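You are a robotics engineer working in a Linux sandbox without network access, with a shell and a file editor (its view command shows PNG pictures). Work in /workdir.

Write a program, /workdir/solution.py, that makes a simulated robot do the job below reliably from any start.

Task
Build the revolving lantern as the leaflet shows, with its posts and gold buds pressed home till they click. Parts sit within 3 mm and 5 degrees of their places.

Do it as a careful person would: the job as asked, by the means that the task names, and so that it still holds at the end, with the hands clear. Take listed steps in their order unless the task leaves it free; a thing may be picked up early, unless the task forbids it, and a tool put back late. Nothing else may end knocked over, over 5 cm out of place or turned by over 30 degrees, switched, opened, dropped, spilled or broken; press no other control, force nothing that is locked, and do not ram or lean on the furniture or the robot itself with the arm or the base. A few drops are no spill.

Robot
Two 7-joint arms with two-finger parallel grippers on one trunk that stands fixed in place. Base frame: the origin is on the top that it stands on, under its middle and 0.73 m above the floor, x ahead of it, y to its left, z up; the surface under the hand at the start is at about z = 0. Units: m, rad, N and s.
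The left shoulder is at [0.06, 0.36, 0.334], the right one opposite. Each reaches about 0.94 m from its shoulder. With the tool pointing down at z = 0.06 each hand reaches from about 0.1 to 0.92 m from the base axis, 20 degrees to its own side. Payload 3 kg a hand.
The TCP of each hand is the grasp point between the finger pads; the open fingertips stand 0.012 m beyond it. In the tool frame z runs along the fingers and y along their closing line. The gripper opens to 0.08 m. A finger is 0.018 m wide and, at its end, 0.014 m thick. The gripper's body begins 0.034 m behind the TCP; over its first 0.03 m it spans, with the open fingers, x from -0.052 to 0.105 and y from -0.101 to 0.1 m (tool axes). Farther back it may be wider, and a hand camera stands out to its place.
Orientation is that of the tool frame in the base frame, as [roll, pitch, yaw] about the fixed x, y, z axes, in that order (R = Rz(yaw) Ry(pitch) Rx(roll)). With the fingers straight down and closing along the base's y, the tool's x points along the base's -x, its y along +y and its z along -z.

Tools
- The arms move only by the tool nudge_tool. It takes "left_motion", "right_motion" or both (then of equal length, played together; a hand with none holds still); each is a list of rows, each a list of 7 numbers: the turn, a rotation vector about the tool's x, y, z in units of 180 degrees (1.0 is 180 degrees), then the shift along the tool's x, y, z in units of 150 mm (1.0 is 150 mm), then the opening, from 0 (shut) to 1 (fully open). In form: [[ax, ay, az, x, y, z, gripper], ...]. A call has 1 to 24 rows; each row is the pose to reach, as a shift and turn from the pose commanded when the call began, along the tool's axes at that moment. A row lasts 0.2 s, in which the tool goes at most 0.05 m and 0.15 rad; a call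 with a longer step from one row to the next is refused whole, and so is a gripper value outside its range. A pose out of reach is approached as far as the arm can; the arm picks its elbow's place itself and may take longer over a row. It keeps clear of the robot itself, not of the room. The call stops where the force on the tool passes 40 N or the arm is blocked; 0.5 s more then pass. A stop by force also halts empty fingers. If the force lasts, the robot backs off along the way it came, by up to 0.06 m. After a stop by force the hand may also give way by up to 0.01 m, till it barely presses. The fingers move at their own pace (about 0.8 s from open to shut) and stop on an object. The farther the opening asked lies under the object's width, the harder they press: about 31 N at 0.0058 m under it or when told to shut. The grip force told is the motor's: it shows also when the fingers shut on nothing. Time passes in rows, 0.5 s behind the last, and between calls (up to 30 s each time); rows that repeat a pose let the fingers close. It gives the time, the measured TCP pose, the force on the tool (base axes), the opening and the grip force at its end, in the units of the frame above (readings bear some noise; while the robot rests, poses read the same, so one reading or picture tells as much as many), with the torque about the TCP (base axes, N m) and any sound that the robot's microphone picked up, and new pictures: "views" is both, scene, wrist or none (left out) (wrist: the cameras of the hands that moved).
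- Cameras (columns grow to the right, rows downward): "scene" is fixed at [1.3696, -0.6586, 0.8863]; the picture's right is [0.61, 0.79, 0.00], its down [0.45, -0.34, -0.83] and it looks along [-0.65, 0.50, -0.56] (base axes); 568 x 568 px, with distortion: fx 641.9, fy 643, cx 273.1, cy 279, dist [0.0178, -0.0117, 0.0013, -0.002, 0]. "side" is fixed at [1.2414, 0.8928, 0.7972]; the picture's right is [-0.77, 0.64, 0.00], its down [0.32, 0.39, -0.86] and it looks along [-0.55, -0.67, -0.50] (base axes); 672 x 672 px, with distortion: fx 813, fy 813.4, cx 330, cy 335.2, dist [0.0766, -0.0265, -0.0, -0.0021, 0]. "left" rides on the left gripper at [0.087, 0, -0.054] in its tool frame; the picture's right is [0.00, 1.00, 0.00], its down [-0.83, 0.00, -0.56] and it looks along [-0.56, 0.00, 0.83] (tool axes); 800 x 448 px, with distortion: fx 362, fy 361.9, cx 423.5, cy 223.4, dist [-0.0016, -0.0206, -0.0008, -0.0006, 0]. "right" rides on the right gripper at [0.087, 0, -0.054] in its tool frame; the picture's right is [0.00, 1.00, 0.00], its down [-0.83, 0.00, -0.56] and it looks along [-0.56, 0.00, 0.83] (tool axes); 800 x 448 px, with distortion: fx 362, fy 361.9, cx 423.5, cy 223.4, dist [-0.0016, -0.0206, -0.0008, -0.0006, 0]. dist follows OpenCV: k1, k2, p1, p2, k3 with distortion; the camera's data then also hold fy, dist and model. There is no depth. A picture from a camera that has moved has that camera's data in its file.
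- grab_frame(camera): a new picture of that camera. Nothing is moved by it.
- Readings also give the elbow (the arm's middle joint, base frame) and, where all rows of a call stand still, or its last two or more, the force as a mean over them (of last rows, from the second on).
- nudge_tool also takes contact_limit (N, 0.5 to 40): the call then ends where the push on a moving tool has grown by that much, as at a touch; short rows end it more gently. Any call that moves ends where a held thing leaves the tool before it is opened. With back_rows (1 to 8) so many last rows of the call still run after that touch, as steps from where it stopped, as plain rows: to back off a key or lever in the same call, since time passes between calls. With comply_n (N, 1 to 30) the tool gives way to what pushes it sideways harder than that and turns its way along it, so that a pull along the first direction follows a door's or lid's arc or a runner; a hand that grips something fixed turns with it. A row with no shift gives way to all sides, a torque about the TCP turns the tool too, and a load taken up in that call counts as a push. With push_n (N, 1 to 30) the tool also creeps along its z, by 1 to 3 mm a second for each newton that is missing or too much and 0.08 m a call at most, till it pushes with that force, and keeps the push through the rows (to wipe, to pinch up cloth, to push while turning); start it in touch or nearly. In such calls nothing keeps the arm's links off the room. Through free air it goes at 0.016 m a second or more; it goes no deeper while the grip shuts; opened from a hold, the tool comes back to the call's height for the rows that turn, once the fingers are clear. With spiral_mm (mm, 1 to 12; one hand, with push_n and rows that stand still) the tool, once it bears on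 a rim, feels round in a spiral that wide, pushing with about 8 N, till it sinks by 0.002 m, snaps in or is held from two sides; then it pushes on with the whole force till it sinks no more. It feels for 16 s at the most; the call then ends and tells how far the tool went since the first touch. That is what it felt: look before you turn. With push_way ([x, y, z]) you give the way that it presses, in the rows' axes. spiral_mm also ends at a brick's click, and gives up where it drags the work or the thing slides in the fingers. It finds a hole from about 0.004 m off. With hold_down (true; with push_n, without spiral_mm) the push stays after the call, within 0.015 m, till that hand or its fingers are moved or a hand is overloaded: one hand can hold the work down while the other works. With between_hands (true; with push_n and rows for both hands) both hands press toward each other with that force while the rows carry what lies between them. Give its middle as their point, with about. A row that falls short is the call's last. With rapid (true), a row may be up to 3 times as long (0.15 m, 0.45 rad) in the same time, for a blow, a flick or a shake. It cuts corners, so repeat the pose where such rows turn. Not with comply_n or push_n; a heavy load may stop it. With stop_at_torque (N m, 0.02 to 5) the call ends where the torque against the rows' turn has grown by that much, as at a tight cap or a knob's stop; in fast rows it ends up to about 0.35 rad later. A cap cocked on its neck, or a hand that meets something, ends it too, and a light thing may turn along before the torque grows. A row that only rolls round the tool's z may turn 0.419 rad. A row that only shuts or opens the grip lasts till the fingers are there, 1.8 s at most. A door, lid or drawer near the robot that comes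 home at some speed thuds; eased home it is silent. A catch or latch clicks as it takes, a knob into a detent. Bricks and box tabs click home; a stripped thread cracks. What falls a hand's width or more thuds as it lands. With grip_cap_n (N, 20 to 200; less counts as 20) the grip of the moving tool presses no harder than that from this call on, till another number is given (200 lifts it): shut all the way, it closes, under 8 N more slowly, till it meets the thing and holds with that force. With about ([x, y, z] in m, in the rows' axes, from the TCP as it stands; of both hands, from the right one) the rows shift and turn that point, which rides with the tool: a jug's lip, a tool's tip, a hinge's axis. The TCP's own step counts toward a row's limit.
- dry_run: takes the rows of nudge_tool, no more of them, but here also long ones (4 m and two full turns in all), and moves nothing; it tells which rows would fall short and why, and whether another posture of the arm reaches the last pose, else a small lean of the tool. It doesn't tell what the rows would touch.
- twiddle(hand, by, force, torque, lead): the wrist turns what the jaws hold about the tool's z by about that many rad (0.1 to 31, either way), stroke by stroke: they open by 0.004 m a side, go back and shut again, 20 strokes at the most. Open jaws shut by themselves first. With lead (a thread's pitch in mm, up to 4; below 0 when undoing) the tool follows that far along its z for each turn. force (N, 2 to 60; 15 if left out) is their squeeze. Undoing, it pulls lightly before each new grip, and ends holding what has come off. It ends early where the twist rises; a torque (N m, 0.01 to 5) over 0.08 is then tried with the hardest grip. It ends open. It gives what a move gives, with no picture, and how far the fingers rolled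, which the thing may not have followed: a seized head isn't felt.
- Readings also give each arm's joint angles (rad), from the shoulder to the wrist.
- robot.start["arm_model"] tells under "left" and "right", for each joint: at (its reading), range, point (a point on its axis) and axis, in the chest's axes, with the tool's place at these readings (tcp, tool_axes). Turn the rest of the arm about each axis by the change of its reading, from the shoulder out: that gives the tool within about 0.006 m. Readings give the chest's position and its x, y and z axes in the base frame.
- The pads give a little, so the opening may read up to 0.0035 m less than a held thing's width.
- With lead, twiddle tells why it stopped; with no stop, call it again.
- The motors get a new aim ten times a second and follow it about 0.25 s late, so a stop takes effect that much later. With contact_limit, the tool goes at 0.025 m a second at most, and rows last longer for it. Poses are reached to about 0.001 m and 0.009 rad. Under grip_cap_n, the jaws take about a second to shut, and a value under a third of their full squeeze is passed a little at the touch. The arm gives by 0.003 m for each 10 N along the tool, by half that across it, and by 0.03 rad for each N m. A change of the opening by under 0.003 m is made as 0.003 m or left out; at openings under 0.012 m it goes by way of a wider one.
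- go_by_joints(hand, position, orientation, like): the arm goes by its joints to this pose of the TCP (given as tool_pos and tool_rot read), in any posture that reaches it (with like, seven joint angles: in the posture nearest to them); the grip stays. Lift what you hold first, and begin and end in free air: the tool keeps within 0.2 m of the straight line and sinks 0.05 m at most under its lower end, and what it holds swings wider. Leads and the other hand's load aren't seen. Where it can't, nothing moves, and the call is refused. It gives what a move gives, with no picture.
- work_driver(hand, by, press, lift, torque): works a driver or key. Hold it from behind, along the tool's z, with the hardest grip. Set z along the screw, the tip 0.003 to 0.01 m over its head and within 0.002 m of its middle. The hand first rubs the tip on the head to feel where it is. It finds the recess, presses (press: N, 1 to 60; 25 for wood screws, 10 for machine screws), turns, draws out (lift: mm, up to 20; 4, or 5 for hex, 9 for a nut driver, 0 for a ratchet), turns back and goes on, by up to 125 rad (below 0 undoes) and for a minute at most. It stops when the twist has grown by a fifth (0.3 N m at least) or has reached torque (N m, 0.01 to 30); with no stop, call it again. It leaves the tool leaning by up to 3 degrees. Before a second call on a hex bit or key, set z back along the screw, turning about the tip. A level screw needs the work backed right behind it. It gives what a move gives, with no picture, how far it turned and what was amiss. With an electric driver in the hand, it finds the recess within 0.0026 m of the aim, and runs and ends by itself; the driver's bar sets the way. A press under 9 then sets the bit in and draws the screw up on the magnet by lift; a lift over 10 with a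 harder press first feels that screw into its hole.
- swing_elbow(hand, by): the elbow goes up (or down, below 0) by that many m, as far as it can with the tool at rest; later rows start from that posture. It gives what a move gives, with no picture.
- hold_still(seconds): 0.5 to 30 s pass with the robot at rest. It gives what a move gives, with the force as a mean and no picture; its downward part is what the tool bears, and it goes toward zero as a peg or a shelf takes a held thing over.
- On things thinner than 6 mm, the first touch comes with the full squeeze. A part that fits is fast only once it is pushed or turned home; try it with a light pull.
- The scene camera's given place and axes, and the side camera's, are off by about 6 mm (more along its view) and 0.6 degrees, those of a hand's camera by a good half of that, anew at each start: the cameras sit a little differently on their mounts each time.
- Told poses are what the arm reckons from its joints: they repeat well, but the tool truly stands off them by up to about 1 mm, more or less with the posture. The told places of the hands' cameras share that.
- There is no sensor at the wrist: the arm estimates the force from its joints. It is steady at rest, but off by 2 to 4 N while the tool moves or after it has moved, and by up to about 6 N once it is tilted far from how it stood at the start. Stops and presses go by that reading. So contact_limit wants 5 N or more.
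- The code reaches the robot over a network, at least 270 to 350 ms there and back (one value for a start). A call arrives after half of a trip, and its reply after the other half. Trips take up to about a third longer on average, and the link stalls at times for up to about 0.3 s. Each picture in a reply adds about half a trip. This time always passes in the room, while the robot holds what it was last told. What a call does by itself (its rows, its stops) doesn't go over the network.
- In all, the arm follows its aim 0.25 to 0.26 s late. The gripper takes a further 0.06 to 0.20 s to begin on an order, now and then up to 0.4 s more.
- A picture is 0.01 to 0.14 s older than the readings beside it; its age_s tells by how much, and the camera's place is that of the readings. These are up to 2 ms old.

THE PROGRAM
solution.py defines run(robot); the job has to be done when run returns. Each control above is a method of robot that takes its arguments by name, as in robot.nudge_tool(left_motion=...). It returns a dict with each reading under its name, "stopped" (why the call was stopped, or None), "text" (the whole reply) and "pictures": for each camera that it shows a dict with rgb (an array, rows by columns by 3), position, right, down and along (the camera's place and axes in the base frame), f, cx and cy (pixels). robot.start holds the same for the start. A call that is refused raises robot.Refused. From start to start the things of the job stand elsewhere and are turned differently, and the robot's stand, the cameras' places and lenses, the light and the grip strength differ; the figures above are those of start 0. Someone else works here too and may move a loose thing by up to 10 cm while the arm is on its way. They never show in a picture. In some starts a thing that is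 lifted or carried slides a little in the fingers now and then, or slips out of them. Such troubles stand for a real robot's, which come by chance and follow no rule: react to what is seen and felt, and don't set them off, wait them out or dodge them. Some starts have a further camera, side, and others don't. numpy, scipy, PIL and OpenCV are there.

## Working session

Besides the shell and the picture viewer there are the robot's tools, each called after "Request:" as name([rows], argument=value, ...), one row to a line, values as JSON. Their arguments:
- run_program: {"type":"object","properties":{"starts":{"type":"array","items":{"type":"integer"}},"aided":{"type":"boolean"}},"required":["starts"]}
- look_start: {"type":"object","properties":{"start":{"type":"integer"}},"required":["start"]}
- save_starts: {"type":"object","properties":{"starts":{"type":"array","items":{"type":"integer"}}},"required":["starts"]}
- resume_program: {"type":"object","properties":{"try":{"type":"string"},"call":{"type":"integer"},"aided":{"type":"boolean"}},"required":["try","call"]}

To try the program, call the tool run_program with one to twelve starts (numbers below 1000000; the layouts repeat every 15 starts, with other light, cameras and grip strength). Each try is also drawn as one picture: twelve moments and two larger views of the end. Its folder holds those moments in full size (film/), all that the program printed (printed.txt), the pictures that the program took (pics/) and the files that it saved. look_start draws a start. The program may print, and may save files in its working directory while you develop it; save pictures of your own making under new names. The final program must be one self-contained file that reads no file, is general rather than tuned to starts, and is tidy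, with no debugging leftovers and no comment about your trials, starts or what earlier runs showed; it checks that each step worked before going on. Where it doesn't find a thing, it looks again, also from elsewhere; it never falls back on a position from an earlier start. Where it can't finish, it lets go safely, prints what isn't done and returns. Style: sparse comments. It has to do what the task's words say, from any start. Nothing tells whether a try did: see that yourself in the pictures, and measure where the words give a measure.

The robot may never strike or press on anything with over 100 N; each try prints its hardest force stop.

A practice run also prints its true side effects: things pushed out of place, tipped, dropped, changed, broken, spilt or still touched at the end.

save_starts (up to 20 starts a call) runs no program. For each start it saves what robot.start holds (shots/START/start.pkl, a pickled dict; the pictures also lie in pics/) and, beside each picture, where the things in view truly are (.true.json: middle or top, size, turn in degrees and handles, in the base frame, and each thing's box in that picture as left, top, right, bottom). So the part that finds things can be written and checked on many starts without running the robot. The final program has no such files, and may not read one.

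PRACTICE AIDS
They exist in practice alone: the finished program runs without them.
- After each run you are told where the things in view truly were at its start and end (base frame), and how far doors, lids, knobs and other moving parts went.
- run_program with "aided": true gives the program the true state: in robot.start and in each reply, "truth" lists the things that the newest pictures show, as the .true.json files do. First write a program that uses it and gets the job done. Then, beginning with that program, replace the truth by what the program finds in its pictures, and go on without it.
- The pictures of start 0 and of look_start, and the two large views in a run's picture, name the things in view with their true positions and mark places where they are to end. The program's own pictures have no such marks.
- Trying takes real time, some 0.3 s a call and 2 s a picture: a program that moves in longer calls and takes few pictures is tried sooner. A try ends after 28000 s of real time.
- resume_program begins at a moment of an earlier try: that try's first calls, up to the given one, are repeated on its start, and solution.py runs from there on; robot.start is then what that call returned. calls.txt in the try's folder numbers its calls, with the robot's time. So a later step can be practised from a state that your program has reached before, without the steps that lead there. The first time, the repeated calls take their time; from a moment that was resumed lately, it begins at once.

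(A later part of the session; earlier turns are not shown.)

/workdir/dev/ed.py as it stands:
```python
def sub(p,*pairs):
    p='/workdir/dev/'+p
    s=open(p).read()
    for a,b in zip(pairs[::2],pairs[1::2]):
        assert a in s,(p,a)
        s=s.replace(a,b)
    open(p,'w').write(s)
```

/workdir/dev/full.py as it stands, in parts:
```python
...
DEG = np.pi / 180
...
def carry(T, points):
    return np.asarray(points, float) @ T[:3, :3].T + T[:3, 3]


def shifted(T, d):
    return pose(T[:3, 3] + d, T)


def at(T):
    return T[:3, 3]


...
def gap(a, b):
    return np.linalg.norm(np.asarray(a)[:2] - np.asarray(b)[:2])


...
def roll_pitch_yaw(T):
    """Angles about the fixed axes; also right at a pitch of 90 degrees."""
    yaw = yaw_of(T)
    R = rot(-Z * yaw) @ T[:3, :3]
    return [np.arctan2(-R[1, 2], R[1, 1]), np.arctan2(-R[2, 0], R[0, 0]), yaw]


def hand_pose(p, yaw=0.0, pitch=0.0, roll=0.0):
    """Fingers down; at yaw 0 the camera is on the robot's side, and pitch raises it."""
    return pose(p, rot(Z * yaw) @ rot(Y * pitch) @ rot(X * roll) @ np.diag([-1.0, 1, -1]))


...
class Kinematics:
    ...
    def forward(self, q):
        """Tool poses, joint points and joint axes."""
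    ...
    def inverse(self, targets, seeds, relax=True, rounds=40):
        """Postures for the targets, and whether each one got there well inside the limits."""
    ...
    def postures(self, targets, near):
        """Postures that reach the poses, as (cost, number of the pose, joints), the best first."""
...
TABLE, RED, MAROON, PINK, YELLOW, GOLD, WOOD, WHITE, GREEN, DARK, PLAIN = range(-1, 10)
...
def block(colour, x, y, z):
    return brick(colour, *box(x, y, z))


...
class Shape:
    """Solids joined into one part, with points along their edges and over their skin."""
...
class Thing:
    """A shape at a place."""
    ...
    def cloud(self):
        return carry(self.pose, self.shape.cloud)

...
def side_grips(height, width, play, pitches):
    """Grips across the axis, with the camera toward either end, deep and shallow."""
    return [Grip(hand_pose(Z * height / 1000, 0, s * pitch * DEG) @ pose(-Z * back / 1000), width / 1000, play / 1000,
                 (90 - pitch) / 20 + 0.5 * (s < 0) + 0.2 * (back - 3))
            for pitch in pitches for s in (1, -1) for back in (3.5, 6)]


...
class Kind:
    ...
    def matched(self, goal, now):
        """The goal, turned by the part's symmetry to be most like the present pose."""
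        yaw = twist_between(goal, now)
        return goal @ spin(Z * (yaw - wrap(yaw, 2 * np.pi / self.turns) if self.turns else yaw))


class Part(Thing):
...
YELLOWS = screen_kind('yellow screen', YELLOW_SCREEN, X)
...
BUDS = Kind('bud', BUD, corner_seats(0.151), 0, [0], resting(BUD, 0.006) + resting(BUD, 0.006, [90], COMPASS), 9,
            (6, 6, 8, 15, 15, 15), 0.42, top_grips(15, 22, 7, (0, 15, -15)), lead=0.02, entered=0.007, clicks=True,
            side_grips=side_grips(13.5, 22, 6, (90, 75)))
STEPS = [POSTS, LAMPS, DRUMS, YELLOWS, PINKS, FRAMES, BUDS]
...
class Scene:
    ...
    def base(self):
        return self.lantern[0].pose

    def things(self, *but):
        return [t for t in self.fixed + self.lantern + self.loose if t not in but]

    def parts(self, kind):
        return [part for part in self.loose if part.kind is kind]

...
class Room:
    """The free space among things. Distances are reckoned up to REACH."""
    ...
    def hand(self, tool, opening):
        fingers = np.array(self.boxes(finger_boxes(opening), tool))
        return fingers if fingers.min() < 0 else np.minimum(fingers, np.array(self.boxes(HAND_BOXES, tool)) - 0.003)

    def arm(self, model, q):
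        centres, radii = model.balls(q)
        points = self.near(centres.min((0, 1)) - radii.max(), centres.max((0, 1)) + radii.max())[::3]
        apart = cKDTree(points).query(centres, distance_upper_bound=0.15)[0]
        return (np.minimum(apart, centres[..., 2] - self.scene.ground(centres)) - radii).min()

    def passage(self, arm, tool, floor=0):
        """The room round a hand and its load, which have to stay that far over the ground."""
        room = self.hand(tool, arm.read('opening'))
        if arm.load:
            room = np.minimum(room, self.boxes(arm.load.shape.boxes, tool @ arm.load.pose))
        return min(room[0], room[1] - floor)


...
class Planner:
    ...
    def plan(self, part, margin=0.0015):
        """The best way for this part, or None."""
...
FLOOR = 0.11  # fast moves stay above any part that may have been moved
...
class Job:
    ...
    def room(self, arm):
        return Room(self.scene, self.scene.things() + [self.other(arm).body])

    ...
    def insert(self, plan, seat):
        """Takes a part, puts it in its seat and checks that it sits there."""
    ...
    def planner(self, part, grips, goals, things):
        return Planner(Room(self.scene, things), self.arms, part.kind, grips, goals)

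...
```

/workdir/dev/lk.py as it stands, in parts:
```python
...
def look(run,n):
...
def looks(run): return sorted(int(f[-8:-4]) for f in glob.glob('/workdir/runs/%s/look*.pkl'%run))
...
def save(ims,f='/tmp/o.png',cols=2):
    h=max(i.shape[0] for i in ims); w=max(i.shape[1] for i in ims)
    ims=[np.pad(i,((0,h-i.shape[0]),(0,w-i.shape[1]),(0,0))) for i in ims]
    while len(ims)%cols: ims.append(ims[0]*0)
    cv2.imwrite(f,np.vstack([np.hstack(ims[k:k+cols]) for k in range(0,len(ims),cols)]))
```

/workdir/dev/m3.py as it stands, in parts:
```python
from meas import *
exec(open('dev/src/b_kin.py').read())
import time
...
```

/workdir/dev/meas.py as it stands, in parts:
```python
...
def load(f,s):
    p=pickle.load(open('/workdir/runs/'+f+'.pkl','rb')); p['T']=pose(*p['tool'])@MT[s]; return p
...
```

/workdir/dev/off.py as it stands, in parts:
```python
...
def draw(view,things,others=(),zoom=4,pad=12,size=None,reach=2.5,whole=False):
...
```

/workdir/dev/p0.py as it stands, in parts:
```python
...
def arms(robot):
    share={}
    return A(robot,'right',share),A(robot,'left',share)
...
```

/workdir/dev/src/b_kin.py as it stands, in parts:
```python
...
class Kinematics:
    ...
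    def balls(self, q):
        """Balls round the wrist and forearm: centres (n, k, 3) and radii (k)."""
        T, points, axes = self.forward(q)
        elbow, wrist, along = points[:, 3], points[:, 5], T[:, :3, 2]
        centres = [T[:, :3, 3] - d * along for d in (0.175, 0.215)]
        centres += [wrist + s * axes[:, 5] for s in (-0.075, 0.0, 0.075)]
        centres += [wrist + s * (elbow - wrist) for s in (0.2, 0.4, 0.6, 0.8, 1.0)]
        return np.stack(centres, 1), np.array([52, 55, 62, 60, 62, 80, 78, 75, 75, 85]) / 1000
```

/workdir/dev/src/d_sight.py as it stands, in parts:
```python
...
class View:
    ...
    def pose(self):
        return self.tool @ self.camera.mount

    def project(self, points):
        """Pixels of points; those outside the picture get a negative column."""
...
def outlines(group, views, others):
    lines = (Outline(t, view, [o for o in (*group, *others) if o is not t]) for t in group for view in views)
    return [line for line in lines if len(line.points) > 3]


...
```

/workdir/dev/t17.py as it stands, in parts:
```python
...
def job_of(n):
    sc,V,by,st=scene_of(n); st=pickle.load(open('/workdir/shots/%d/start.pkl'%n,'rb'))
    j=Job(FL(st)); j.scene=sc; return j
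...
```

```bash
cd /workdir && awk '$1>90 && $1<330' runs/016_start0/log.txt | grep -v "track_lantern\|lim 8" | cut -c1-165 | head -120
```

```text
  91  188.4  26.7   track_part -> share 0.85 moved [0.3 0.4 0.6] 4.7deg ERR [1.5 0.6 0.1] tilt 90.0/90.0
  96  197.2  26.8   track_load -> share 0.47 moved [0.9 0.3 0.2] 0.1deg ERR [0.9 0.2 1.3] tilt 90.0/90.0 foot [-16.1 127.7  44.3]
  98  204.2  26.9       nudge_tool left lim 6 pos [421.4 215.5  26.4] F [-1.7  0.  -0.7] open 0.0294 stopped in row 12 (left hand): the force on the tool changed []
 100  207.8  30.7 shift bud left cost 2.5 pick([423.6 111.2  26.6] y-163 l0) place([359.4 155.4  26.6] y-180 l0)
 105  219.6  30.9   track_part -> share 0.76 moved [ 0.1 -1.3 -0.1] 2.6deg ERR [ 0.2 -0.7  0.1] tilt 90.0/90.0
 107  223.1  31.0   track_part -> share 0.74 moved [-0.1  0.2 -0.5] 6.8deg ERR [ 0.1 -0.5  0.1] tilt 90.0/90.0
 112  232.0  31.1   track_load -> share 0.27 moved [-0.1 -0.4  0.5] 0.2deg ERR [ 0.6 -0.7  0.4] tilt 89.8/90.0 foot [-64.7 150.5  44.3]
 114  238.2  31.1       nudge_tool left lim 6 pos [359.2 155.3  26.5] F [-0.8 -0.7 -1. ] open 0.0204 stopped in row 13 (left hand): the force on the tool changed []
 116  241.3  34.2 shift bud left cost 5.5 pick([652.2 220.8  14. ] y-180 l0) place([601.9 173.3  26. ] y-164 l0)
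 121  252.6  34.3   track_part -> share 0.68 moved [-0.1 -0.3  0. ] 3.3deg ERR [ 0.8 -0.3  0.1] tilt 90.0/90.0
 123  256.3  34.4   track_part -> share 0.71 moved [ 0.1 -0.1  0.1] 1.6deg ERR [ 0.8 -0.4  0.1] tilt 90.0/90.0
 128  265.1  34.5   track_load -> share 0.48 moved [ 0.1 -0.8  0.2] 0.3deg ERR [ 0.1 -0.8  0.9] tilt 89.8/90.0 foot [183.6 253.2  31.8]
 132  275.0  34.6       nudge_tool left lim 6 pos [601.8 173.2  26.1] F [-1.4 -0.8 -0.6] open 0.0304 stopped in row 12 (left hand): the force on the tool changed []
 134  278.5  38.9 insert post right cost 3.7 pick([ 550.3 -309.6  161.5] y91 l0) place([407.   23.5 172. ] y90 l0)
 137  287.7  39.0   track_part -> share 0.59 moved [ 0.3  1.  -0.7] 1.0deg ERR [ 0.2  1.7 -0.1] tilt 0.5/0.0
 139  291.4  39.2   track_part -> share 0.68 moved [-0.5 -0.5  1.1] 0.7deg ERR [-0.2  1.2  1. ] tilt 0.1/0.0
 144  300.2  39.3   track_load -> share 0.70 moved [-0.6 -0.4 -1. ] 0.5deg ERR [-0.4  0.9  0.5] tilt 0.2/0.0 foot [  74.8 -264.8   35.4]
 150  314.0  39.8   track_load -> share 0.61 moved [ 0.2 -0.8  0.3] 0.9deg ERR [-0.2  0.3  0.4] tilt 0.1/0.0 foot [-67.9  66.2  21.3]
 152  317.1  40.0   track_load -> share 0.58 moved [ 0.  -0.1 -0.1] 0.4deg ERR [0.1 0.  0.5] tilt 0.1/0.0 foot [-67.7  67.8  10.2]
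 153  320.0  40.0       nudge_tool right lim 7 pos [406.9  25.4 175.4] F [ 0.1 -0.4  2.4] open 0.016  []
 154  322.0  40.0       nudge_tool right lim 36 pos [407.  25. 174.] F [ 0.2 -2.5 20.4] open 0.016  ['heard: snap']
 157  326.6  40.0   insert -> share 0.58 moved [ 0.  -0.1 -0.1] 0.4deg
 157  326.6  40.3 insert post right cost 2.8 pick([ 549.8 -364.6  161.2] y93 l0) place([542.8  24.  172.3] y90 l0)
 160  331.6  40.4   track_part -> share 0.55 moved [ 0.5  0.8 -0.6] 2.1deg ERR [ 0.3  1.5 -0.4] tilt 0.5/0.0
 162  335.1  40.6   track_part -> share 0.61 moved [-0.6 -0.8  1.5] 1.5deg ERR [-0.4  0.7  1.1] tilt 0.1/0.0
 167  343.9  40.6   track_load -> share 0.75 moved [-0.5  0.2 -0.8] 0.4deg ERR [-0.7  1.   0.5] tilt 0.2/0.0 foot [  75.1 -320.1   35.2]
 171  353.5  41.1   track_load -> share 0.59 moved [ 0.2 -0.  -0.3] 1.3deg ERR [-0.2  0.6 -0.3] tilt 0.4/0.0 foot [68.  68.  21.6]
 173  356.7  41.4   track_load -> share 0.59 moved [0.1 0.1 0.5] 0.5deg ERR [-0.6  1.   0.7] tilt 0.5/1.0 foot [68.4 68.6 10.7]
 176  360.7  41.8   track_load -> share 0.61 moved [0.1 0.1 0.2] 0.9deg ERR [0.  0.5 0.8] tilt 0.2/0.0 foot [67.6 68.5  9.9]
 179  364.6  42.1   track_load -> share 0.62 moved [0.  0.1 0.1] 0.3deg ERR [0.2 1.1 0.3] tilt 0.4/0.0 foot [68.2 67.4 10.3]
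 182  368.9  42.5   track_load -> share 0.63 moved [ 0.1 -0.  -0.1] 0.8deg ERR [0.3 1.1 0.7] tilt 0.3/0.0 foot [68.6 67.7  9.8]
 185  373.9  42.5       nudge_tool right lim 7 pos [543.6  22.8 186.2] F [-1.3  0.4  0.9] open 0.016 stopped in row 6 (right hand): the force on the tool changed []
 187  376.4  42.8   track_load -> share 0.63 moved [ 0.1 -0.2  0.3] 0.6deg ERR [-0.3  1.3  1. ] tilt 0.2/1.0 foot [67.5 67.4 20. ]
 189  379.6  43.1   track_load -> share 0.65 moved [-0.   0.1  0. ] 0.1deg ERR [0.  1.9 0.8] tilt 0.2/1.0 foot [67.9 67.6  9.7]
 190  382.5  43.1       nudge_tool right lim 7 pos [544.1  23.7 184. ] F [ 0.9 -0.8 -2.3] open 0.016 stopped in row 7 (right hand): the force on the tool changed []
 192  385.0  43.4   track_load -> share 0.66 moved [ 0.1 -0.2  1.7] 0.6deg ERR [ 0.3  2.  -2.3] tilt 0.1/0.0 foot [68.2 67.9 22.7]
 194  388.2  43.8   track_load -> share 0.65 moved [-0.  -0.3  1.5] 0.3deg ERR [-0.   1.7 -0.9] tilt 0.3/0.0 foot [67.7 68.  11.1]
 197  393.4  43.8       nudge_tool right lim 7 pos [544.4  24.1 181.8] F [ 1.8 -0.4 -0.1] open 0.016 stopped in row 7 (right hand): the force on the tool changed []
 199  395.9  44.2   track_load -> share 0.66 moved [-0.2 -0.1  0.4] 0.3deg ERR [-0.1  2.3 -0.6] tilt 0.5/1.0 foot [68.3 67.4 19.4]
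 201  399.0  44.5   track_load -> share 0.65 moved [ 0.1 -0.1  0.8] 0.5deg ERR [0.5 1.9 0.1] tilt 0.2/1.0 foot [68.7 67.5 11.2]
 204  403.2  44.8   track_load -> share 0.66 moved [0.1 0.  0.6] 0.4deg ERR [-0.3  2.2  1.8] tilt 0.1/1.0 foot [68.9 67.8 10.7]
 207  407.4  45.1   track_load -> share 0.67 moved [ 0.1  0.1 -0. ] 0.3deg ERR [-0.1  2.6  1.4] tilt 0.2/1.0 foot [68.1 68.1 10.3]
 210  412.5  45.2       nudge_tool right lim 7 pos [541.1  23.4 183.4] F [ 0.5 -1.1  0.5] open 0.016 stopped in row 6 (right hand): the force on the tool changed []
 212  415.0  45.5   track_load -> share 0.62 moved [0.  0.1 0. ] 0.2deg ERR [0.3 2.4 1.5] tilt 0.3/1.0 foot [66.6 68.  19.5]
 214  417.9  45.8   track_load -> share 0.65 moved [ 0.1  0.1 -0.1] 0.3deg ERR [-0.3  2.7  1.2] tilt 0.2/1.0 foot [67.4 68.7 10.3]
 217  422.0  46.2   track_load -> share 0.65 moved [ 0.1  0.  -0.2] 0.5deg ERR [0.  2.5 0.7] tilt 0.3/1.0 foot [68.3 67.1  9.7]
 220  426.2  46.5   track_load -> share 0.64 moved [0.  0.  0.2] 0.3deg ERR [0.5 2.6 1.7] tilt 0.2/1.0 foot [68.2 68.6 10.8]
 223  430.4  46.9   track_load -> share 0.69 moved [0.  0.1 0.1] 0.4deg ERR [0.6 2.2 0.7] tilt 0.2/1.0 foot [68.6 67.8  9.9]
 228  438.0  46.9       nudge_tool right lim 7 pos [542.5  24.  181.8] F [ 0.5 -1.8  1.4] open 0.016 stopped in row 6 (right hand): the force on the tool changed []
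 230  440.4  47.3   track_load -> share 0.66 moved [ 0.1 -0.2  0.1] 0.4deg ERR [0.6 2.3 1.2] tilt 0.3/1.0 foot [67.5 68.8 20.3]
 232  443.5  47.6   track_load -> share 0.70 moved [ 0.  -0.1 -0.1] 0.2deg ERR [0.7 2.1 1.6] tilt 0.4/1.0 foot [67.4 67.5  9.5]
 235  447.8  48.0   track_load -> share 0.70 moved [ 0.  -0.  -0.3] 0.2deg ERR [0.2 2.4 0.8] tilt 0.2/1.0 foot [68.6 68.6 10. ]
 238  451.8  48.4   track_load -> share 0.70 moved [-0.   0.   0.2] 0.0deg ERR [-0.2  2.   0.7] tilt 0.1/1.0 foot [68.  68.   9.9]
 241  456.9  48.4       nudge_tool right lim 7 pos [542.6  21.6 182.9] F [0.4 0.2 0.2] open 0.016 stopped in row 5 (right hand): the force on the tool changed []
 243  459.4  48.8   track_load -> share 0.71 moved [-0.   0.1  0.2] 0.1deg ERR [0.3 1.9 1.2] tilt 0.1/1.0 foot [68.2 66.9 20.3]
 245  462.6  49.1   track_load -> share 0.70 moved [-0.  -0.  -0.2] 0.1deg ERR [0.5 2.7 1.6] tilt 0.4/1.0 foot [67.3 67.  10.6]
 248  466.6  49.5   track_load -> share 0.69 moved [ 0.  -0.1  0.2] 0.2deg ERR [0.2 2.4 1.1] tilt 0.1/1.0 foot [68.5 68.5 10.2]
 251  470.7  49.8   track_load -> share 0.69 moved [-0.   0.1 -0.2] 0.2deg ERR [0.7 2.8 0.8] tilt 0.3/1.0 foot [67.5 67.2  9.9]
 254  474.7  50.1   track_load -> share 0.69 moved [ 0.   0.1 -0.2] 0.1deg ERR [0.2 2.8 0.5] tilt 0.2/1.0 foot [68.5 68.8  9.7]
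 259  482.3  50.1       nudge_tool right lim 7 pos [544.9  25.4 183.2] F [ 1.6 -0.3  0.2] open 0.016 stopped in row 6 (right hand): the force on the tool changed []
 261  484.8  50.4   track_load -> share 0.72 moved [-0.1 -0.  -0.4] 0.2deg ERR [0.3 2.9 0.2] tilt 0.5/1.0 foot [69.  69.1 19.3]
 263  487.7  50.8   track_load -> share 0.70 moved [ 0.  -0.1  0.4] 0.1deg ERR [0.5 2.8 1.2] tilt 0.1/1.0 foot [68.8 68.4 10.2]
 266  491.9  51.2   track_load -> share 0.69 moved [0. 0. 0.] 0.0deg ERR [0.  2.  1.1] tilt 0.1/1.0 foot [68.2 67.8 10.2]
 269  497.0  51.2       nudge_tool right lim 7 pos [540.8  21.  183.2] F [ 1.3 -0.4  0.2] open 0.016 stopped in row 5 (right hand): the force on the tool changed []
 271  499.6  51.5   track_load -> share 0.67 moved [-0.  -0.   0.5] 0.2deg ERR [-0.4  2.3  1.7] tilt 0.3/1.0 foot [66.  65.8 19.8]
 273  502.6  51.9   track_load -> share 0.70 moved [ 0.   0.  -0.3] 0.1deg ERR [0.6 2.  1.7] tilt 0.4/1.0 foot [67.2 68.3 10.8]
 276  506.8  52.2   track_load -> share 0.69 moved [ 0.  -0.   0.2] 0.1deg ERR [0.5 2.2 1.4] tilt 0.2/1.0 foot [68.8 68.   9.6]
 279  510.9  52.5   track_load -> share 0.70 moved [ 0.   0.1 -0.1] 0.1deg ERR [0.3 2.  1.7] tilt 0.4/1.0 foot [67.9 67.3  9.9]
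 282  515.1  52.8   track_load -> share 0.70 moved [ 0.  -0.1  0. ] 0.1deg ERR [0.3 2.2 0.9] tilt 0.3/1.0 foot [67.  69.4 10. ]
 287  523.0  52.9       nudge_tool right lim 7 pos [545.4  21.1 183.2] F [ 2.1 -1.  -0.4] open 0.016 stopped in row 6 (right hand): the force on the tool changed []
 289  525.4  53.2   track_load -> share 0.71 moved [-0.1  0.1  0.1] 0.1deg ERR [0.4 2.8 1.1] tilt 0.2/1.0 foot [70.3 65.3 20.3]
 291  528.5  53.5   track_load -> share 0.69 moved [ 0.  -0.   0.2] 0.1deg ERR [0.5 2.7 1.9] tilt 0.2/1.0 foot [68.4 68.1  9.9]
 294  533.4  53.5       nudge_tool right lim 7 pos [540.6  25.  183.2] F [0.7 0.5 0.3] open 0.016 stopped in row 5 (right hand): the force on the tool changed []
 295  534.8  53.5   ! insert the post does not go in
 295  534.8  53.5 free_hands 
 299  545.9  53.7       nudge_tool right lim 6 pos [ 550.2 -364.   171. ] F [ 1.3  0.  -1.2] open 0.016 stopped in row 17 (right hand): the force on the tool change 
 301  549.2  53.9 insert post right cost 2.5 pick([ 550.9 -362.3  176.4] y82 l2) place([543.4  24.6 172. ] y90 l0)
 304  554.0  54.0   ! track_part the post is not where it was
 304  554.0  54.0   ! insert the post is not where it was
 304  554.0  54.0 free_hands 
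 304  554.0  54.0 search ['post']
 315  575.7  55.0   search -> [0]
 315  575.7  55.2 insert post right cost 2.6 pick([ 550.  -419.8  160.8] y93 l0) place([543.4  24.6 172. ] y-180 l0)
 318  582.3  55.3   track_part -> share 0.61 moved [ 0.6  1.4 -0.8] 2.8deg ERR [ 0.5  2.  -0.9] tilt 0.7/0.0
 320  585.8  55.4   track_part -> share 0.67 moved [-0.7 -1.   1.9] 1.1deg ERR [-0.2  1.   1. ] tilt 0.2/0.0
 325  594.4  55.5   track_load -> share 0.75 moved [-0.6 -0.1 -0.8] 0.5deg ERR [-0.3  0.5 -0.1] tilt 0.4/0.0 foot [  74.4 -376.3   34. ]
 329  603.8  55.9   track_load -> share 0.58 moved [1.  0.  0.1] 0.4deg ERR [0.8 0.5 0.2] tilt 0.3/0.0 foot [70.1 68.5 21.7]
```

```bash
cd /workdir && cat > /tmp/a.py <<'E'
import sys; sys.path.insert(0,'/workdir/dev')
from lk import *
ims=[]
for run,n in (('016_start0',182),('016_start0',238)):
    sc,V,held,tr=look(run,n)
    print([(t['centre'],t['tilt']) for t in tr if 'post' in t['name'] and t['centre'][2]>.12],held.middle*1e3, at(V[0].tool)*1e3)
    for v in V:
        ims.append(draw(v,[held],sc.things(),size=500,pad=20))
    for v in V:
        foot=Thing(Shape([block(WOOD,9,9,(-10,20))]),held.pose)
        uv=v.project(carry(held.pose,Z*0.005)).astype(int); lo=uv-20; z=10
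        im=cv2.resize(np.ascontiguousarray(v.rgb[lo[1]:lo[1]+40,lo[0]:lo[0]+40,::-1]),None,fx=z,fy=z,interpolation=cv2.INTER_CUBIC)
        for col,L in (((0,255,0),outlines([held],[v],sc.things())),((255,255,0),outlines(sc.lantern[:1],[v],[held]))):
          for l in L:
            for p in v.project(l.points): cv2.circle(im,tuple(((p-lo+.5)*z).astype(int).tolist()),2,col,-1)
        ims.append(im)
save(ims,cols=4)
E
python /tmp/a.py
```

```text
[([0.543, 0.023, 0.136], 0)] [543.38  24.1  136.98] [543.3  23.2 196.2]
[([0.543, 0.022, 0.136], 1)] [542.88  24.08 136.61] [542.3  22.7 190.8]
```

View /tmp/o.png

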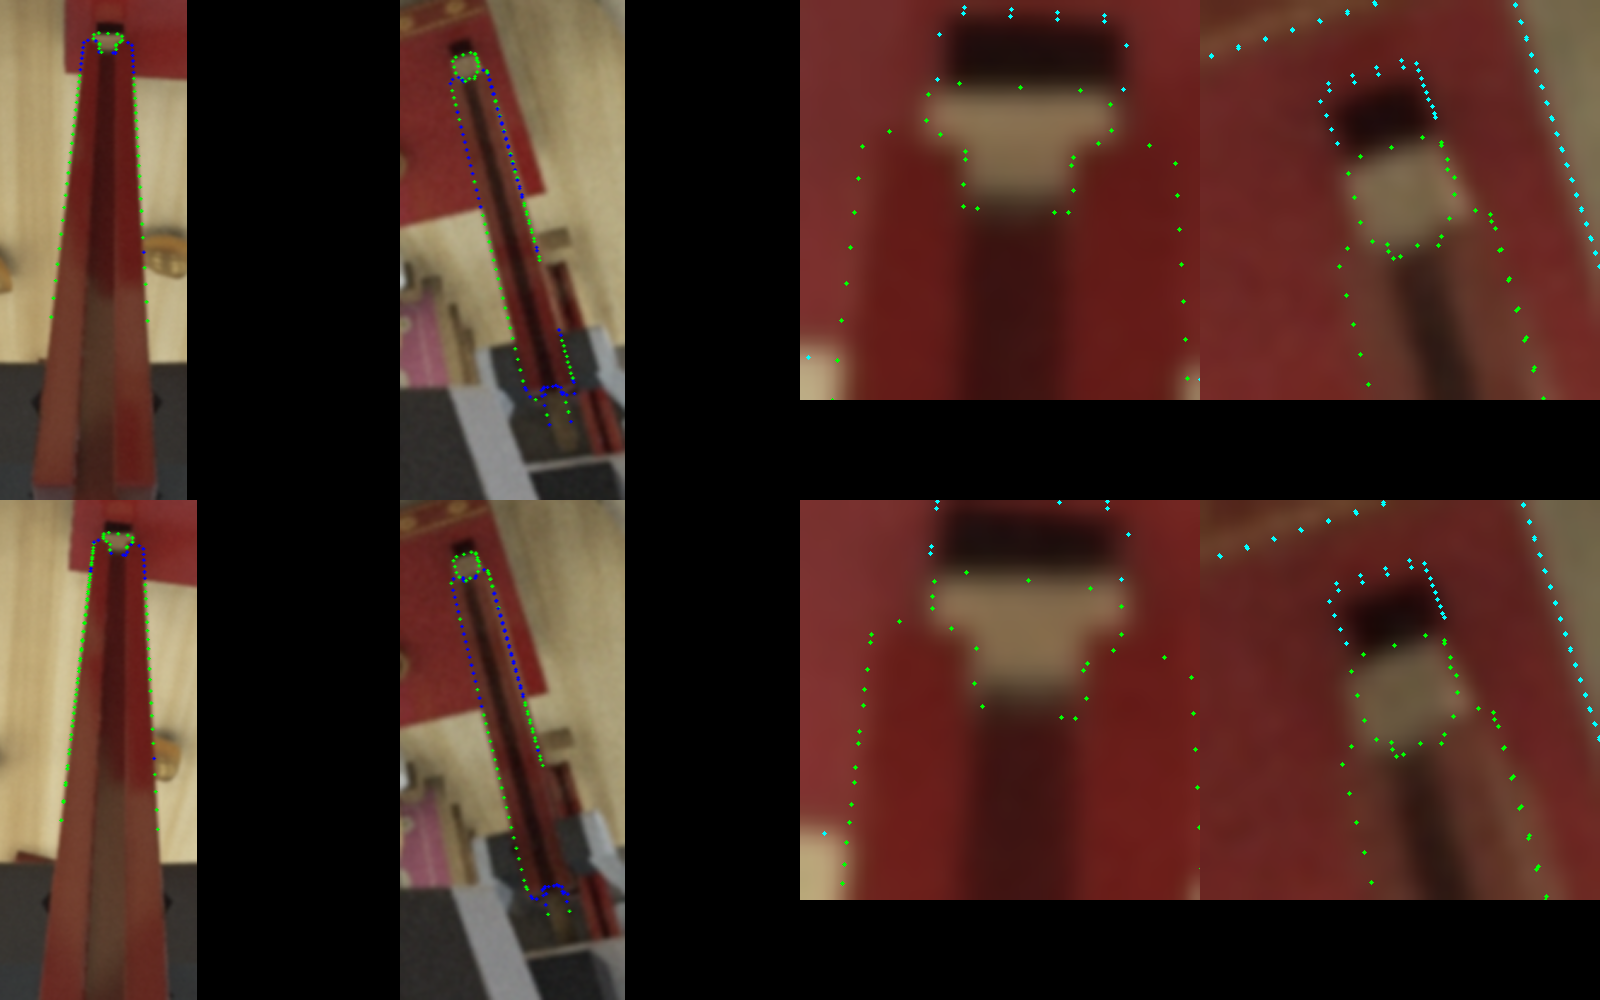

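```bash
cd /workdir && cat > /tmp/a.py <<'E'
import sys; sys.path.insert(0,'/workdir/dev')
from lk import *
from t17 import *
j=job_of(7); L=j.arms[0]
n=max(k for k in looks('016_start7') if k<527); d=pickle.load(open('/workdir/runs/016_start7/look%04d.pkl'%n,'rb'))
sc,V,held,tr=look('016_start7',n)
q=d['joints']['left']; print(q, d['joints']['right'])
T,P,A=L.model.forward(q); print(P[0]*1e3)
T2,P2,A2=j.arms[1].model.forward(d['joints']['right']); print(P2[0]*1e3)
seg=np.linspace(P[0,1],P[0,3],30)
for t in sc.fixed: 
    D=np.linalg.norm(seg[:,None]-t.cloud,axis=2); i,k=np.unravel_index(D.argmin(),D.shape); print(round(D.min()*1e3),i,seg[i]*1e3,t.cloud[k]*1e3)
E
python /tmp/a.py; grep -B6 -A3 "! route" runs/016_start11/log.txt | cut -c1-170 | head -40;  grep -B6 -A1 "! route" runs/016_start10/log.txt | cut -c1-170 | head -12; grep -B3 "! track_part" runs/016_start1[01]/log.txt | cut -c1-200; grep -h "check_seated\|snap" runs/016_start1[01]/log.txt | cut -c1-160
```

```text
[ 1.26  1.16 -0.04  0.89 -0.95  2.39 -0.84] [-0.48  0.13 -0.07  1.98  0.19  1.34 -2.69]
[[  60.2   359.9   333.9 ]
 [  60.2   359.9   333.9 ]
 [ 148.81   83.86  459.8 ]
 [ 162.36   53.76  384.19]
 [ 288.49 -303.53  280.92]
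 [ 288.49 -303.53  280.92]
 [ 379.94 -216.66  223.4 ]]
[[  60.2  -360.1   333.9 ]
 [  60.2  -360.1   333.9 ]
 [  96.78 -379.33  647.24]
 [ 166.13 -422.67  636.48]
 [ 481.66 -620.23  511.34]
 [ 481.66 -620.23  511.34]
 [ 533.42 -635.4   383.71]]
395 23 [141.22 117.1  373.78] [315.33 119.4   19.72]
94 13 [106.   222.67 356.44] [117.81 210.15 263.55]
761 29 [162.36  53.76 384.19] [ 174.7  -650.84   96.69]
585 29 [162.36  53.76 384.19] [ 534.19 -226.21   29.72]
613 29 [162.36  53.76 384.19] [ 533.96 -281.41   29.55]
680 29 [162.36  53.76 384.19] [ 532.43 -391.85   28.54]
645 29 [162.36  53.76 384.19] [ 533.79 -336.57   29.17]
599 29 [162.36  53.76 384.19] [ 360.36 -392.     36.06]
522 29 [162.36  53.76 384.19] [ 360.97 -281.51   37.49]
489 29 [162.36  53.76 384.19] [ 360.08 -227.26   36.96]
559 29 [162.36  53.76 384.19] [ 360.94 -336.74   37.39]
 493  972.5  86.3   insert -> share 0.67 moved [ 0.  0. -0.] 0.0deg
 493  972.5  86.7 insert bud left cost 7.1 pick([475.2 265.3  26.6] y-91 l0) place([406.9 -16.3 204. ] y75 l90)
 499  986.2  86.9   track_part -> share 0.79 moved [ 0.5  0.2 -0.1] 1.0deg ERR [0.7 0.1 0.1] tilt 90.0/90.0
 501  989.6  87.0   track_part -> share 0.79 moved [-0.1 -0.  -0.6] 3.6deg ERR [0.5 0.  0.1] tilt 90.0/90.0
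 503  993.6  87.0       nudge_tool left lim 8 pos [476.1 265.7  26.7] F [-0.2 -0.8 -0.7] open 0.0343  []
 506  998.3  87.1   track_load -> share 0.39 moved [0.4 0.1 0.1] 0.3deg ERR [0.6 0.4 1. ] tilt 90.2/90.0 foot [ -0.1 224.3  43.6]
 506  998.3  87.1   ! route the left arm has no clear way
 506  998.3  87.1   ! insert the left arm has no clear way
 506  998.3  87.1 free_hands 
 508 1004.2  87.1       nudge_tool left lim 6 pos [475.5 265.9  26.6] F [ 1.9 -1.5 -0.1] open 0.0207 stopped in row 19 (left hand): the force on the tool changed []
 510 1007.2  87.6 insert bud left cost 6.9 pick([475.9 265.9  26.6] y-90 l0) place([406.9 -16.3 204. ] y75 l90)
 513 1012.4  87.7   track_part -> share 0.83 moved [ 0.3  0.1 -0.1] 3.7deg ERR [1.2 0.5 0.1] tilt 90.0/90.0
 515 1015.8  87.8   track_part -> share 0.82 moved [-0.3 -0.2 -0.7] 2.2deg ERR [1.  0.3 0.1] tilt 90.0/90.0
 517 1019.8  87.8       nudge_tool left lim 8 pos [476.  266.   26.1] F [ 1.  -1.9  0.8] open 0.0335  []
 520 1024.3  87.9   track_load -> share 0.36 moved [0.4 0.2 0.2] 0.3deg ERR [0.1 0.6 0.8] tilt 90.2/90.0 foot [  0.5 224.5  44.4]
 520 1024.3  87.9   ! route the left arm has no clear way
 520 1024.3  87.9   ! insert the left arm has no clear way
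 520 1024.3  87.9 free_hands 
 522 1030.2  87.9       nudge_tool left lim 6 pos [476.4 265.6  26.2] F [ 1.  -1.8 -0.4] open 0.0207 stopped in row 20 (left hand): the force on the tool changed []
 524 1033.2  88.4 insert bud left cost 6.9 pick([476.8 265.6  26.6] y-90 l0) place([406.9 -16.3 204. ] y75 l90)
 527 1038.4  88.5   track_part -> share 0.82 moved [-7.1  0.4  0.1] 2.6deg ERR [0.7 0.5 0.1] tilt 90.0/90.0
 529 1041.8  88.6   track_part -> share 0.80 moved [-0.5 -0.5 -0.7] 2.8deg ERR [0.2 0.1 0.1] tilt 90.0/90.0
 531 1045.7  88.6       nudge_tool left lim 8 pos [469.5 266.1  26.8] F [ 2.  -1.9  0.3] open 0.0335  []
 534 1050.3  88.7   track_load -> share 0.42 moved [0.4 0.3 0.1] 0.2deg ERR [0.6 0.2 0.8] tilt 90.2/90.0 foot [ -6.3 223.1  43.3]
 534 1050.3  88.7   ! route the left arm has no clear way
 534 1050.3  88.7   ! insert the left arm has no clear way
 534 1050.3  88.7 free_hands 
 536 1056.1  88.7       nudge_tool left lim 6 pos [469.5 265.8  26.5] F [ 0.2 -2.1 -0.2] open 0.0207 stopped in row 19 (left hand): the force on the tool changed []
 538 1059.1  89.2 insert bud left cost 7.0 pick([469.9 265.5  26.6] y-89 l0) place([406.9 -16.3 204. ] y75 l90)
 541 1064.3  89.3   track_part -> share 0.81 moved [ 0.2  0.1 -0.1] 3.1deg ERR [0.2 0.1 0.1] tilt 90.0/90.0
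 543 1067.7  89.4   track_part -> share 0.79 moved [-0.2  0.  -0.5] 7.9deg ERR [-0.   0.2  0.1] tilt 90.0/90.0
 545 1071.7  89.4       nudge_tool left lim 8 pos [470.2 265.6  26.5] F [-0.1 -0.7 -0.4] open 0.0335  []
 548 1076.5  89.5   track_load -> share 0.43 moved [0.3 0.3 0.2] 0.3deg ERR [0.2 0.4 0.6] tilt 90.1/90.0 foot [ -5.9 224.3  44.1]
 548 1076.5  89.5   ! route the left arm has no clear way
 548 1076.5  89.5   ! insert the left arm has no clear way
 548 1076.5  89.5 free_hands 
 550 1082.3  89.5       nudge_tool left lim 6 pos [470.4 265.2  26.7] F [ 0.6 -0.8  0.9] open 0.0207 stopped in row 19 (left hand): the force on the tool changed []
 552 1085.3  90.0 insert bud left cost 7.0 pick([470.7 265.6  26.6] y-89 l0) place([406.9 -16.3 204. ] y75 l90)
 555 1090.6  90.1   track_part -> share 0.82 moved [ 0.3 -0.  -0.1] 3.9deg ERR [1.  0.  0.1] tilt 90.0/90.0
 557 1094.0  90.2   track_part -> share 0.82 moved [-0.3 -0.2 -0.7] 5.4deg ERR [ 0.7 -0.2  0.1] tilt 90.0/90.0
 438  887.3  80.3   track_lantern -> share 0.47 moved [ 0.1 -0.1  0.2] 0.0deg ERR [-0.6 -0.   9.7] tilt 0.1/0.0 yaw 0.01
 438  887.3  80.4   track_load -> share 0.53 moved [-0.  -0.1 -0.3] 0.1deg ERR [-0.4  0.6  0.2] tilt 0.1/0.0 foot [-68.2  67.5 170.4]
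 439  890.9  80.4       nudge_tool left lim 7 pos [405.9 126.7 206.2] F [-1.1  2.3  2.6] open 0.0204  []
 440  893.0  80.4       nudge_tool left lim 36 pos [405.5 126.8 203.3] F [-3.7  4.1 27. ] open 0.0204  ['heard: snap']
 443  897.3  80.4   insert -> share 0.53 moved [-0.  -0.1 -0.3] 0.1deg
 443  897.3  81.4 insert bud left cost 5.4 pick([464.7 312.3  26.6] y119 l0) place([543.6 126.5 204. ] y75 l90)
 444  899.4  81.4   ! route the left arm has no clear way
 444  899.4  81.4   ! insert the left arm has no clear way
 444  899.4  81.4 free_hands 
 444  899.4  82.5 insert bud left cost 5.4 pick([464.7 312.3  26.6] y119 l0) place([543.6 126.5 204. ] y75 l90)
 445  901.5  82.5   ! route the left arm has no clear way
 445  901.5  82.5   ! insert the left arm has no clear way
runs/016_start10/log.txt- 298  601.2  55.0   insert -> share 0.62 moved [-0.2  0.2 -1.7] 0.2deg
runs/016_start10/log.txt- 298  601.2  55.0 insert yellow screen right cost 5.0 pick([ 410.2 -314.6  150.1] y0 l2) place([542.4  54.5 172.1] y90 l0)
runs/016_start10/log.txt- 301  607.0  55.1   track_part -> share 0.80 moved [-0.7 -0.4 -2.1] 1.1deg ERR [-0.4 -0.5 -1. ] tilt 2.8/2.0
runs/016_start10/log.txt: 303  610.6  55.3   ! track_part the yellow screen is not where it was
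--
runs/016_start11/log.txt- 304  596.8  54.0   insert -> share 0.85 moved [-0.7  0.2 -1.3] 0.3deg
runs/016_start11/log.txt- 304  596.8  54.0 insert yellow screen right cost 5.0 pick([ 410.3 -314.8  150.1] y0 l2) place([542.4  54.7 172. ] y90 l0)
runs/016_start11/log.txt- 307  602.4  54.1   track_part -> share 0.77 moved [-0.6 -1.  -2.2] 0.9deg ERR [-0.1 -1.5 -1.1] tilt 2.8/2.0
runs/016_start11/log.txt: 309  605.8  54.3   ! track_part the yellow screen is not where it was
 142  303.5  36.6       nudge_tool right lim 36 pos [406.5 124.1 175.2] F [-2.  -4.7 22.1] open 0.0161  ['heard: snap']
 163  342.8  38.1       nudge_tool right lim 36 pos [543.3 123.  176.3] F [-1.2 -1.  19. ] open 0.0161  ['heard: snap']
 185  384.0  39.7       nudge_tool right lim 36 pos [543.2 -12.4 175.2] F [-2.7 -0.2 20.5] open 0.0161  ['heard: snap']
 215  437.3  43.0       nudge_tool right lim 36 pos [407.  -13.4 175. ] F [-2.   0.7 22.6] open 0.0161  ['heard: snap']
 250  500.8  48.1   check_seated -> share 0.59 moved [-0.5 -0.5 -0.7] 0.7deg off [0.  0.3 0.8] ERR [-0.7 -0.3  0.7] tilt 0.4/0.0
 274  551.2  51.3   check_seated -> share 0.52 moved [-0.3  0.3 -1.1] 0.7deg off [1.1 0.4 0.6] ERR [0.5 1.  0.7] tilt 0.2/0.0
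 298  601.2  55.0   check_seated -> share 0.62 moved [-0.2  0.2 -1.7] 0.2deg off [ 1.  -0.1  1.8] ERR [0.1 0.6 1.1] tilt 0.2/0.0
 338  679.3  59.4   check_seated -> share 0.60 moved [ 0.1 -0.  -0.1] 0.4deg off [ 0.4  0.7 -1.7] ERR [-1.1  1.  -2.6] tilt 0.4/0.0
 368  739.0  65.4   check_seated -> share 0.67 moved [ 0. -0.  1.] 0.4deg off [0.7 0.4 1.4] ERR [0.1 0.4 1.6] tilt 0.1/0.0
 392  794.0  68.7   check_seated -> share 0.76 moved [-0.2  0.2 -1. ] 0.6deg off [ 0.3 -1.1  1.3] ERR [ 0.7 -0.5  1.3] tilt 0.7/0.0
 419  848.2  76.1   check_seated -> share 0.40 moved [-0.2  0.1 -0.5] 0.3deg off [ 0.4 -0.1 -0.3] ERR [ 0.2 -0.6 -0.1] tilt 0.1/0.0
 440  893.0  80.4       nudge_tool left lim 36 pos [405.5 126.8 203.3] F [-3.7  4.1 27. ] open 0.0204  ['heard: snap']
 138  288.3  36.6       nudge_tool right lim 36 pos [407.3 124.  174.2] F [-3.8 -3.4 23.4] open 0.016  ['heard: snap']
 170  340.7  39.6       nudge_tool right lim 36 pos [543.3 122.7 175.2] F [-1.5 -2.7 17.8] open 0.016  ['heard: snap']
 192  382.0  41.2       nudge_tool right lim 36 pos [544.2 -13.1 175.2] F [-5.8 -3.5 22.2] open 0.016  ['heard: snap']
 213  420.2  43.0       nudge_tool right lim 36 pos [406.8 -13.3 173.7] F [ 0.4 -1.4 22.8] open 0.016  ['heard: snap']
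 263  513.1  47.9   check_seated -> share 0.54 moved [-0.1  0.3 -0.4] 0.8deg off [-0.   0.1  0.6] ERR [0.2 0.3 0.1] tilt 0.7/0.0
 283  551.4  51.1   check_seated -> share 0.52 moved [ 0.5 -0.1 -1.5] 1.7deg off [0.2 0.4 0.4] ERR [ 0.3  0.5 -0.5] tilt 0.7/0.0
 304  596.8  54.0   check_seated -> share 0.85 moved [-0.7  0.2 -1.3] 0.3deg off [0.7 0.1 1.5] ERR [-0.  -0.6  0.7] tilt 0.1/0.0
 343  670.3  58.6   check_seated -> share 0.89 moved [-0.2  0.  -0.4] 0.7deg off [ 1.4 -0.5  1.9] ERR [-0.4 -0.8  1.7] tilt 0.3/0.0
 364  712.9  61.8   check_seated -> share 0.83 moved [-0.4 -0.1  1.4] 0.3deg off [0.5 0.2 1.3] ERR [-0.5  0.2  1.9] tilt 0.1/0.0
 391  769.1  65.9   check_seated -> share 0.60 moved [-0.  -0.2  1.1] 0.4deg off [-0.5  0.5 -0.7] ERR [-1.  -0.3 -0.9] tilt 0.3/0.0
 412  809.3  70.4   check_seated -> share 0.41 moved [ 0.3 -0.1 -0.4] 0.2deg off [ 0.4 -0.4 -0.2] ERR [ 0.6 -1.  -0.4] tilt 0.1/0.0
 436  858.7  76.5       nudge_tool left lim 36 pos [405.7 127.  202.9] F [-2.5 -0.9 22.3] open 0.0207  ['heard: snap']
 461  911.9  80.8       nudge_tool left lim 36 pos [543.8 127.  203.5] F [ 2.8 -1.  21.2] open 0.0207  ['heard: snap']
 490  968.8  86.3       nudge_tool left lim 36 pos [542.7 -19.6 205.1] F [ 3.2 -4.6 21. ] open 0.0207  ['heard: snap']
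```

```bash
cd /workdir && cat >> dev/lk.py <<'E'
class FakeLink:
    def __init__(s,st): s.readings=dict(st)
def job_at(run,n):
    """A Job in the state of a saved look."""
    d=pickle.load(open('/workdir/runs/%s/look%04d.pkl'%(run,n),'rb'))
    st=pickle.load(open('/workdir/shots/%d/start.pkl'%(int(run.split('start')[1])%15),'rb'))
    class R: start=st
    j=Job(R); sc,V,held,tr=look(run,n); j.scene=sc; j.link.readings=dict(st)
    for a in j.arms:
        set_arm(j,a,d['joints'][a.side])
    for w in d['views']: j.link.readings[w[4]+'_opening']=w[3]
    for s,(k,p) in d['loads'].items(): j.arms[s=='right'].load=Part(STEPS[k-6],p)
    return j
def set_arm(j,a,q):
    T=a.model.forward(q)[0][0]; r=j.link.readings
    r[a.side+'_joint angles']=q; r[a.side+'_tool_pos']=at(T); r[a.side+'_tool_rot']=roll_pitch_yaw(T); a.aim=T
E
cat > /tmp/a.py <<'E'
import sys; sys.path.insert(0,'/workdir/dev')
from lk import *
def why(self,room,target):
    P=self.model.postures([target], self.joints); print('from',self.joints,len(P))
    for _, _, q in P:
        print(' q',q,'%.3f'%room.arm(self.model, q))
        for level in np.arange(min(at(self.aim)[2], at(target)[2]), 0.55, 0.05):
            ends = np.array([shifted(T, Z * max(level - at(T)[2], 0)) for T in (self.aim, target)])
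            (first, last), good = self.model.inverse(ends, [self.joints, q])
            line = np.linspace(first, last, 25); tools = self.model.forward(line)[0]
            print('   %.2f'%level,good,np.array([room.passage(self, T,FLOOR) for T in ends])*1e3,'%.0f %.0f'%(room.arm(self.model, line)*1e3,min(room.passage(self, T,FLOOR) for T in tools)*1e3))
j=job_at('016_start11',506); a=j.arms[0]
seat=BUDS.seats[3]
sc=j.scene; bud=Part(BUDS,shifted(a.held.pose,-Z*.06)); 
p=j.planner(bud,[*BUDS.grips,*BUDS.side_grips],[sc.base@seat],sc.things()).plan(bud)
print(at(j.arms[1].aim))
why(a,j.room(a),shifted(p.place,Z*.032))
j=job_at('016_start10',438); a=j.arms[0]; sc=j.scene; a.load=None
T=a.aim@pose(-.06*Z); T=shifted(T,-Z*.02); set_arm(j,a,a.model.inverse(T[None],[a.joints],False)[0][0])
why(a,j.room(a),hand_pose((.4647,.3123,.12),119*DEG)@pose(Y*.07))
E
python /tmp/a.py
```

```text
[ 0.52 -0.51  0.29]
from [ 0.2   0.18  0.02  2.64 -0.02  0.33 -1.33] 1
 q [ 2.06  1.36 -1.25  1.65 -0.13  1.77  1.91] -0.029
   0.09 [ True  True] [-50.26   5.02] -59 -150
   0.14 [ True  True] [-0.26  5.02] -59 -134
   0.19 [ True  True] [27.    5.02] -56 -112
   0.24 [ True  True] [27.    5.51] -47 -92
   0.29 [ True  True] [27.   19.36] -20 -55
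   0.34 [ True  True] [27. 27.] 8 -27
   0.39 [ True  True] [27. 27.] 43 -19
   0.44 [ True  True] [27. 27.] 284 -0
   0.49 [ True  True] [27. 27.] 340 27
   0.54 [ True  True] [27. 27.] 428 27
from [ 0.16  0.04 -0.23  2.88  1.75  1.54  0.22] 0
```

```bash
cd /workdir/dev && python - <<'E'
from ed import sub
sub('src/b_kin.py','''        centres += [wrist + s * (elbow - wrist) for s in (0.2, 0.4, 0.6, 0.8, 1.0)]
        return np.stack(centres, 1), np.array([52, 55, 62, 60, 62, 80, 78, 75, 75, 85]) / 1000''','''        centres += [wrist + s * (elbow - wrist) for s in (0.2, 0.4, 0.6, 0.8, 1.0)]
        centres += [shoulder + s * (points[:, 2] - shoulder) for s in (0.4, 0.6, 0.8, 1.0)]
        return np.stack(centres, 1), np.array([52, 55, 62, 60, 62, 80, 78, 75, 75, 90, 105, 105, 105, 105]) / 1000''',
'elbow, wrist, along = points[:, 3], points[:, 5], T[:, :3, 2]','shoulder, elbow, wrist, along = points[:, 0], points[:, 3], points[:, 5], T[:, :3, 2]',
'Balls round the wrist and forearm','Balls round the wrist, forearm and upper arm')
E
cat > /tmp/a.py <<'E'
import sys; sys.path.insert(0,'/workdir/dev')
from lk import *
j=job_at('016_start11',506); sc=j.scene; a=j.arms[0]; M=a.model
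print(M.low,M.high)
room=Room(sc,sc.fixed+sc.lantern)
rng=np.random.default_rng(0)
T=[]
for seat in BUDS.seats:
  for dy in (0,):
    for g in BUDS.side_grips[::2]:
        for s in BUDS.spins:
            t=shifted(sc.base@seat@s@g.pose,Y*dy)
            if room.hand(t,.034).min()>.002: T.append(t)
for k in range(150): T.append(hand_pose((rng.uniform(.33,.7),rng.uniform(-.2,.55),rng.uniform(.25,.35)),rng.uniform(-np.pi,np.pi),rng.choice([0,0,.4,-.4])))
T=np.array(T); print(len(T))
reach=T[:,:3,3]-M.points[0]; swing=np.arctan2(reach[:,1],reach[:,0])*np.sign(M.axes[0,2])
old=[(0,0,r,t) for r,t in [(0.0, -2.4), (0.0, -0.8), (0.0, 0.8), (1.4, -2.0), (-1.4, -2.0), (1.4, 0.4), (-1.4, 0.4)]]
pool=old+[(d,e,r,t) for d,e in ((0,0),(.6,-.7),(-.6,.7)) for r in (-2.4,-1.4,0,1.4,2.4) for t in (-2.6,-.8,1.)]
G=[]
for d,e,r,t in pool:
    seeds=np.tile([0,.2,e,2.1,r,1.,t],(len(T),1)); seeds[:,0]=swing+d
    q,good=M.inverse(T,seeds); good&=(np.abs(q[:, 2]) < 1.3) & (np.abs(q[:, 0] - swing) < 1.4)
    good&=((q>M.low+M.LOW_MARGIN+.1)&(q<M.high-M.HIGH_MARGIN-.1*(M.HIGH_MARGIN>.1))).all(1)
    for k in np.flatnonzero(good): good[k]=room.arm(M,q[k])>.012
    G.append(good)
G=np.array(G); print('all',G.any(0)[:-150].sum(),G.any(0)[-150:].sum(),'old',G[:7].any(0)[:-150].sum(),G[:7].any(0)[-150:].sum())
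have=np.zeros(len(T),bool)
for i in range(10):
    k=(G&~have).sum(1).argmax(); have|=G[k]; print(pool[k],have.sum())
E
python /tmp/a.py
```

```text
[-2.86 -1.73 -2.86  0.1  -2.86 -0.58 -3.65] [2.86 1.73 2.86 3.04 2.86 3.12 2.08]
262
all 47 132 old 47 130
(0, 0, 0.0, -0.8) 174
(0, 0, 0.0, 0.8) 176
(0.6, -0.7, 0, -0.8) 178
(0, 0, -1.4, -2.0) 179
(0, 0, 0.0, -2.4) 179
(0, 0, 0.0, -2.4) 179
(0, 0, 0.0, -2.4) 179
(0, 0, 0.0, -2.4) 179
(0, 0, 0.0, -2.4) 179
(0, 0, 0.0, -2.4) 179
```

```bash
cd /workdir && cat > /tmp/a.py <<'E'
import sys; sys.path.insert(0,'/workdir/dev')
from lk import *
np.set_printoptions(precision=1)
ims=[]
run='016_start10'
for n in (301,303):
    sc,V,held,tr=look(run,n)
    p=min(sc.parts(YELLOWS),key=lambda p:gap(p.middle,at(V[0].tool)))
    ims.append(draw(V[0],[p],sc.things(p),size=600,pad=30))
for run,n in (('016_start7',305),('016_start10',338)):
    sc,V,held,tr=look(run,n)
    p=sc.loose[-1]; t=min((t for t in tr if 'screen' in t['name']),key=lambda t:gap(t['centre'],p.middle)); print(t['centre'],p.middle*1e3)
    seat=min((sc.base@s for s in p.kind.seats),key=lambda s:gap(at(s),p.middle)); p.pose=p.kind.matched(seat,p.pose)
    ims+=[draw(v,[p],sc.things(p),size=600,pad=30) for v in V]
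h=np.hstack([np.pad(i,((0,610-i.shape[0]),(0,5),(0,0))) for i in ims]); cv2.imwrite('/tmp/o.png',h)
E
python /tmp/a.py | cut -c1-200
```

```text
[0.543, -0.045, 0.11] [542.1 -43.8 107.5]
[0.543, 0.054, 0.11] [541.7  55.  107.6]
```

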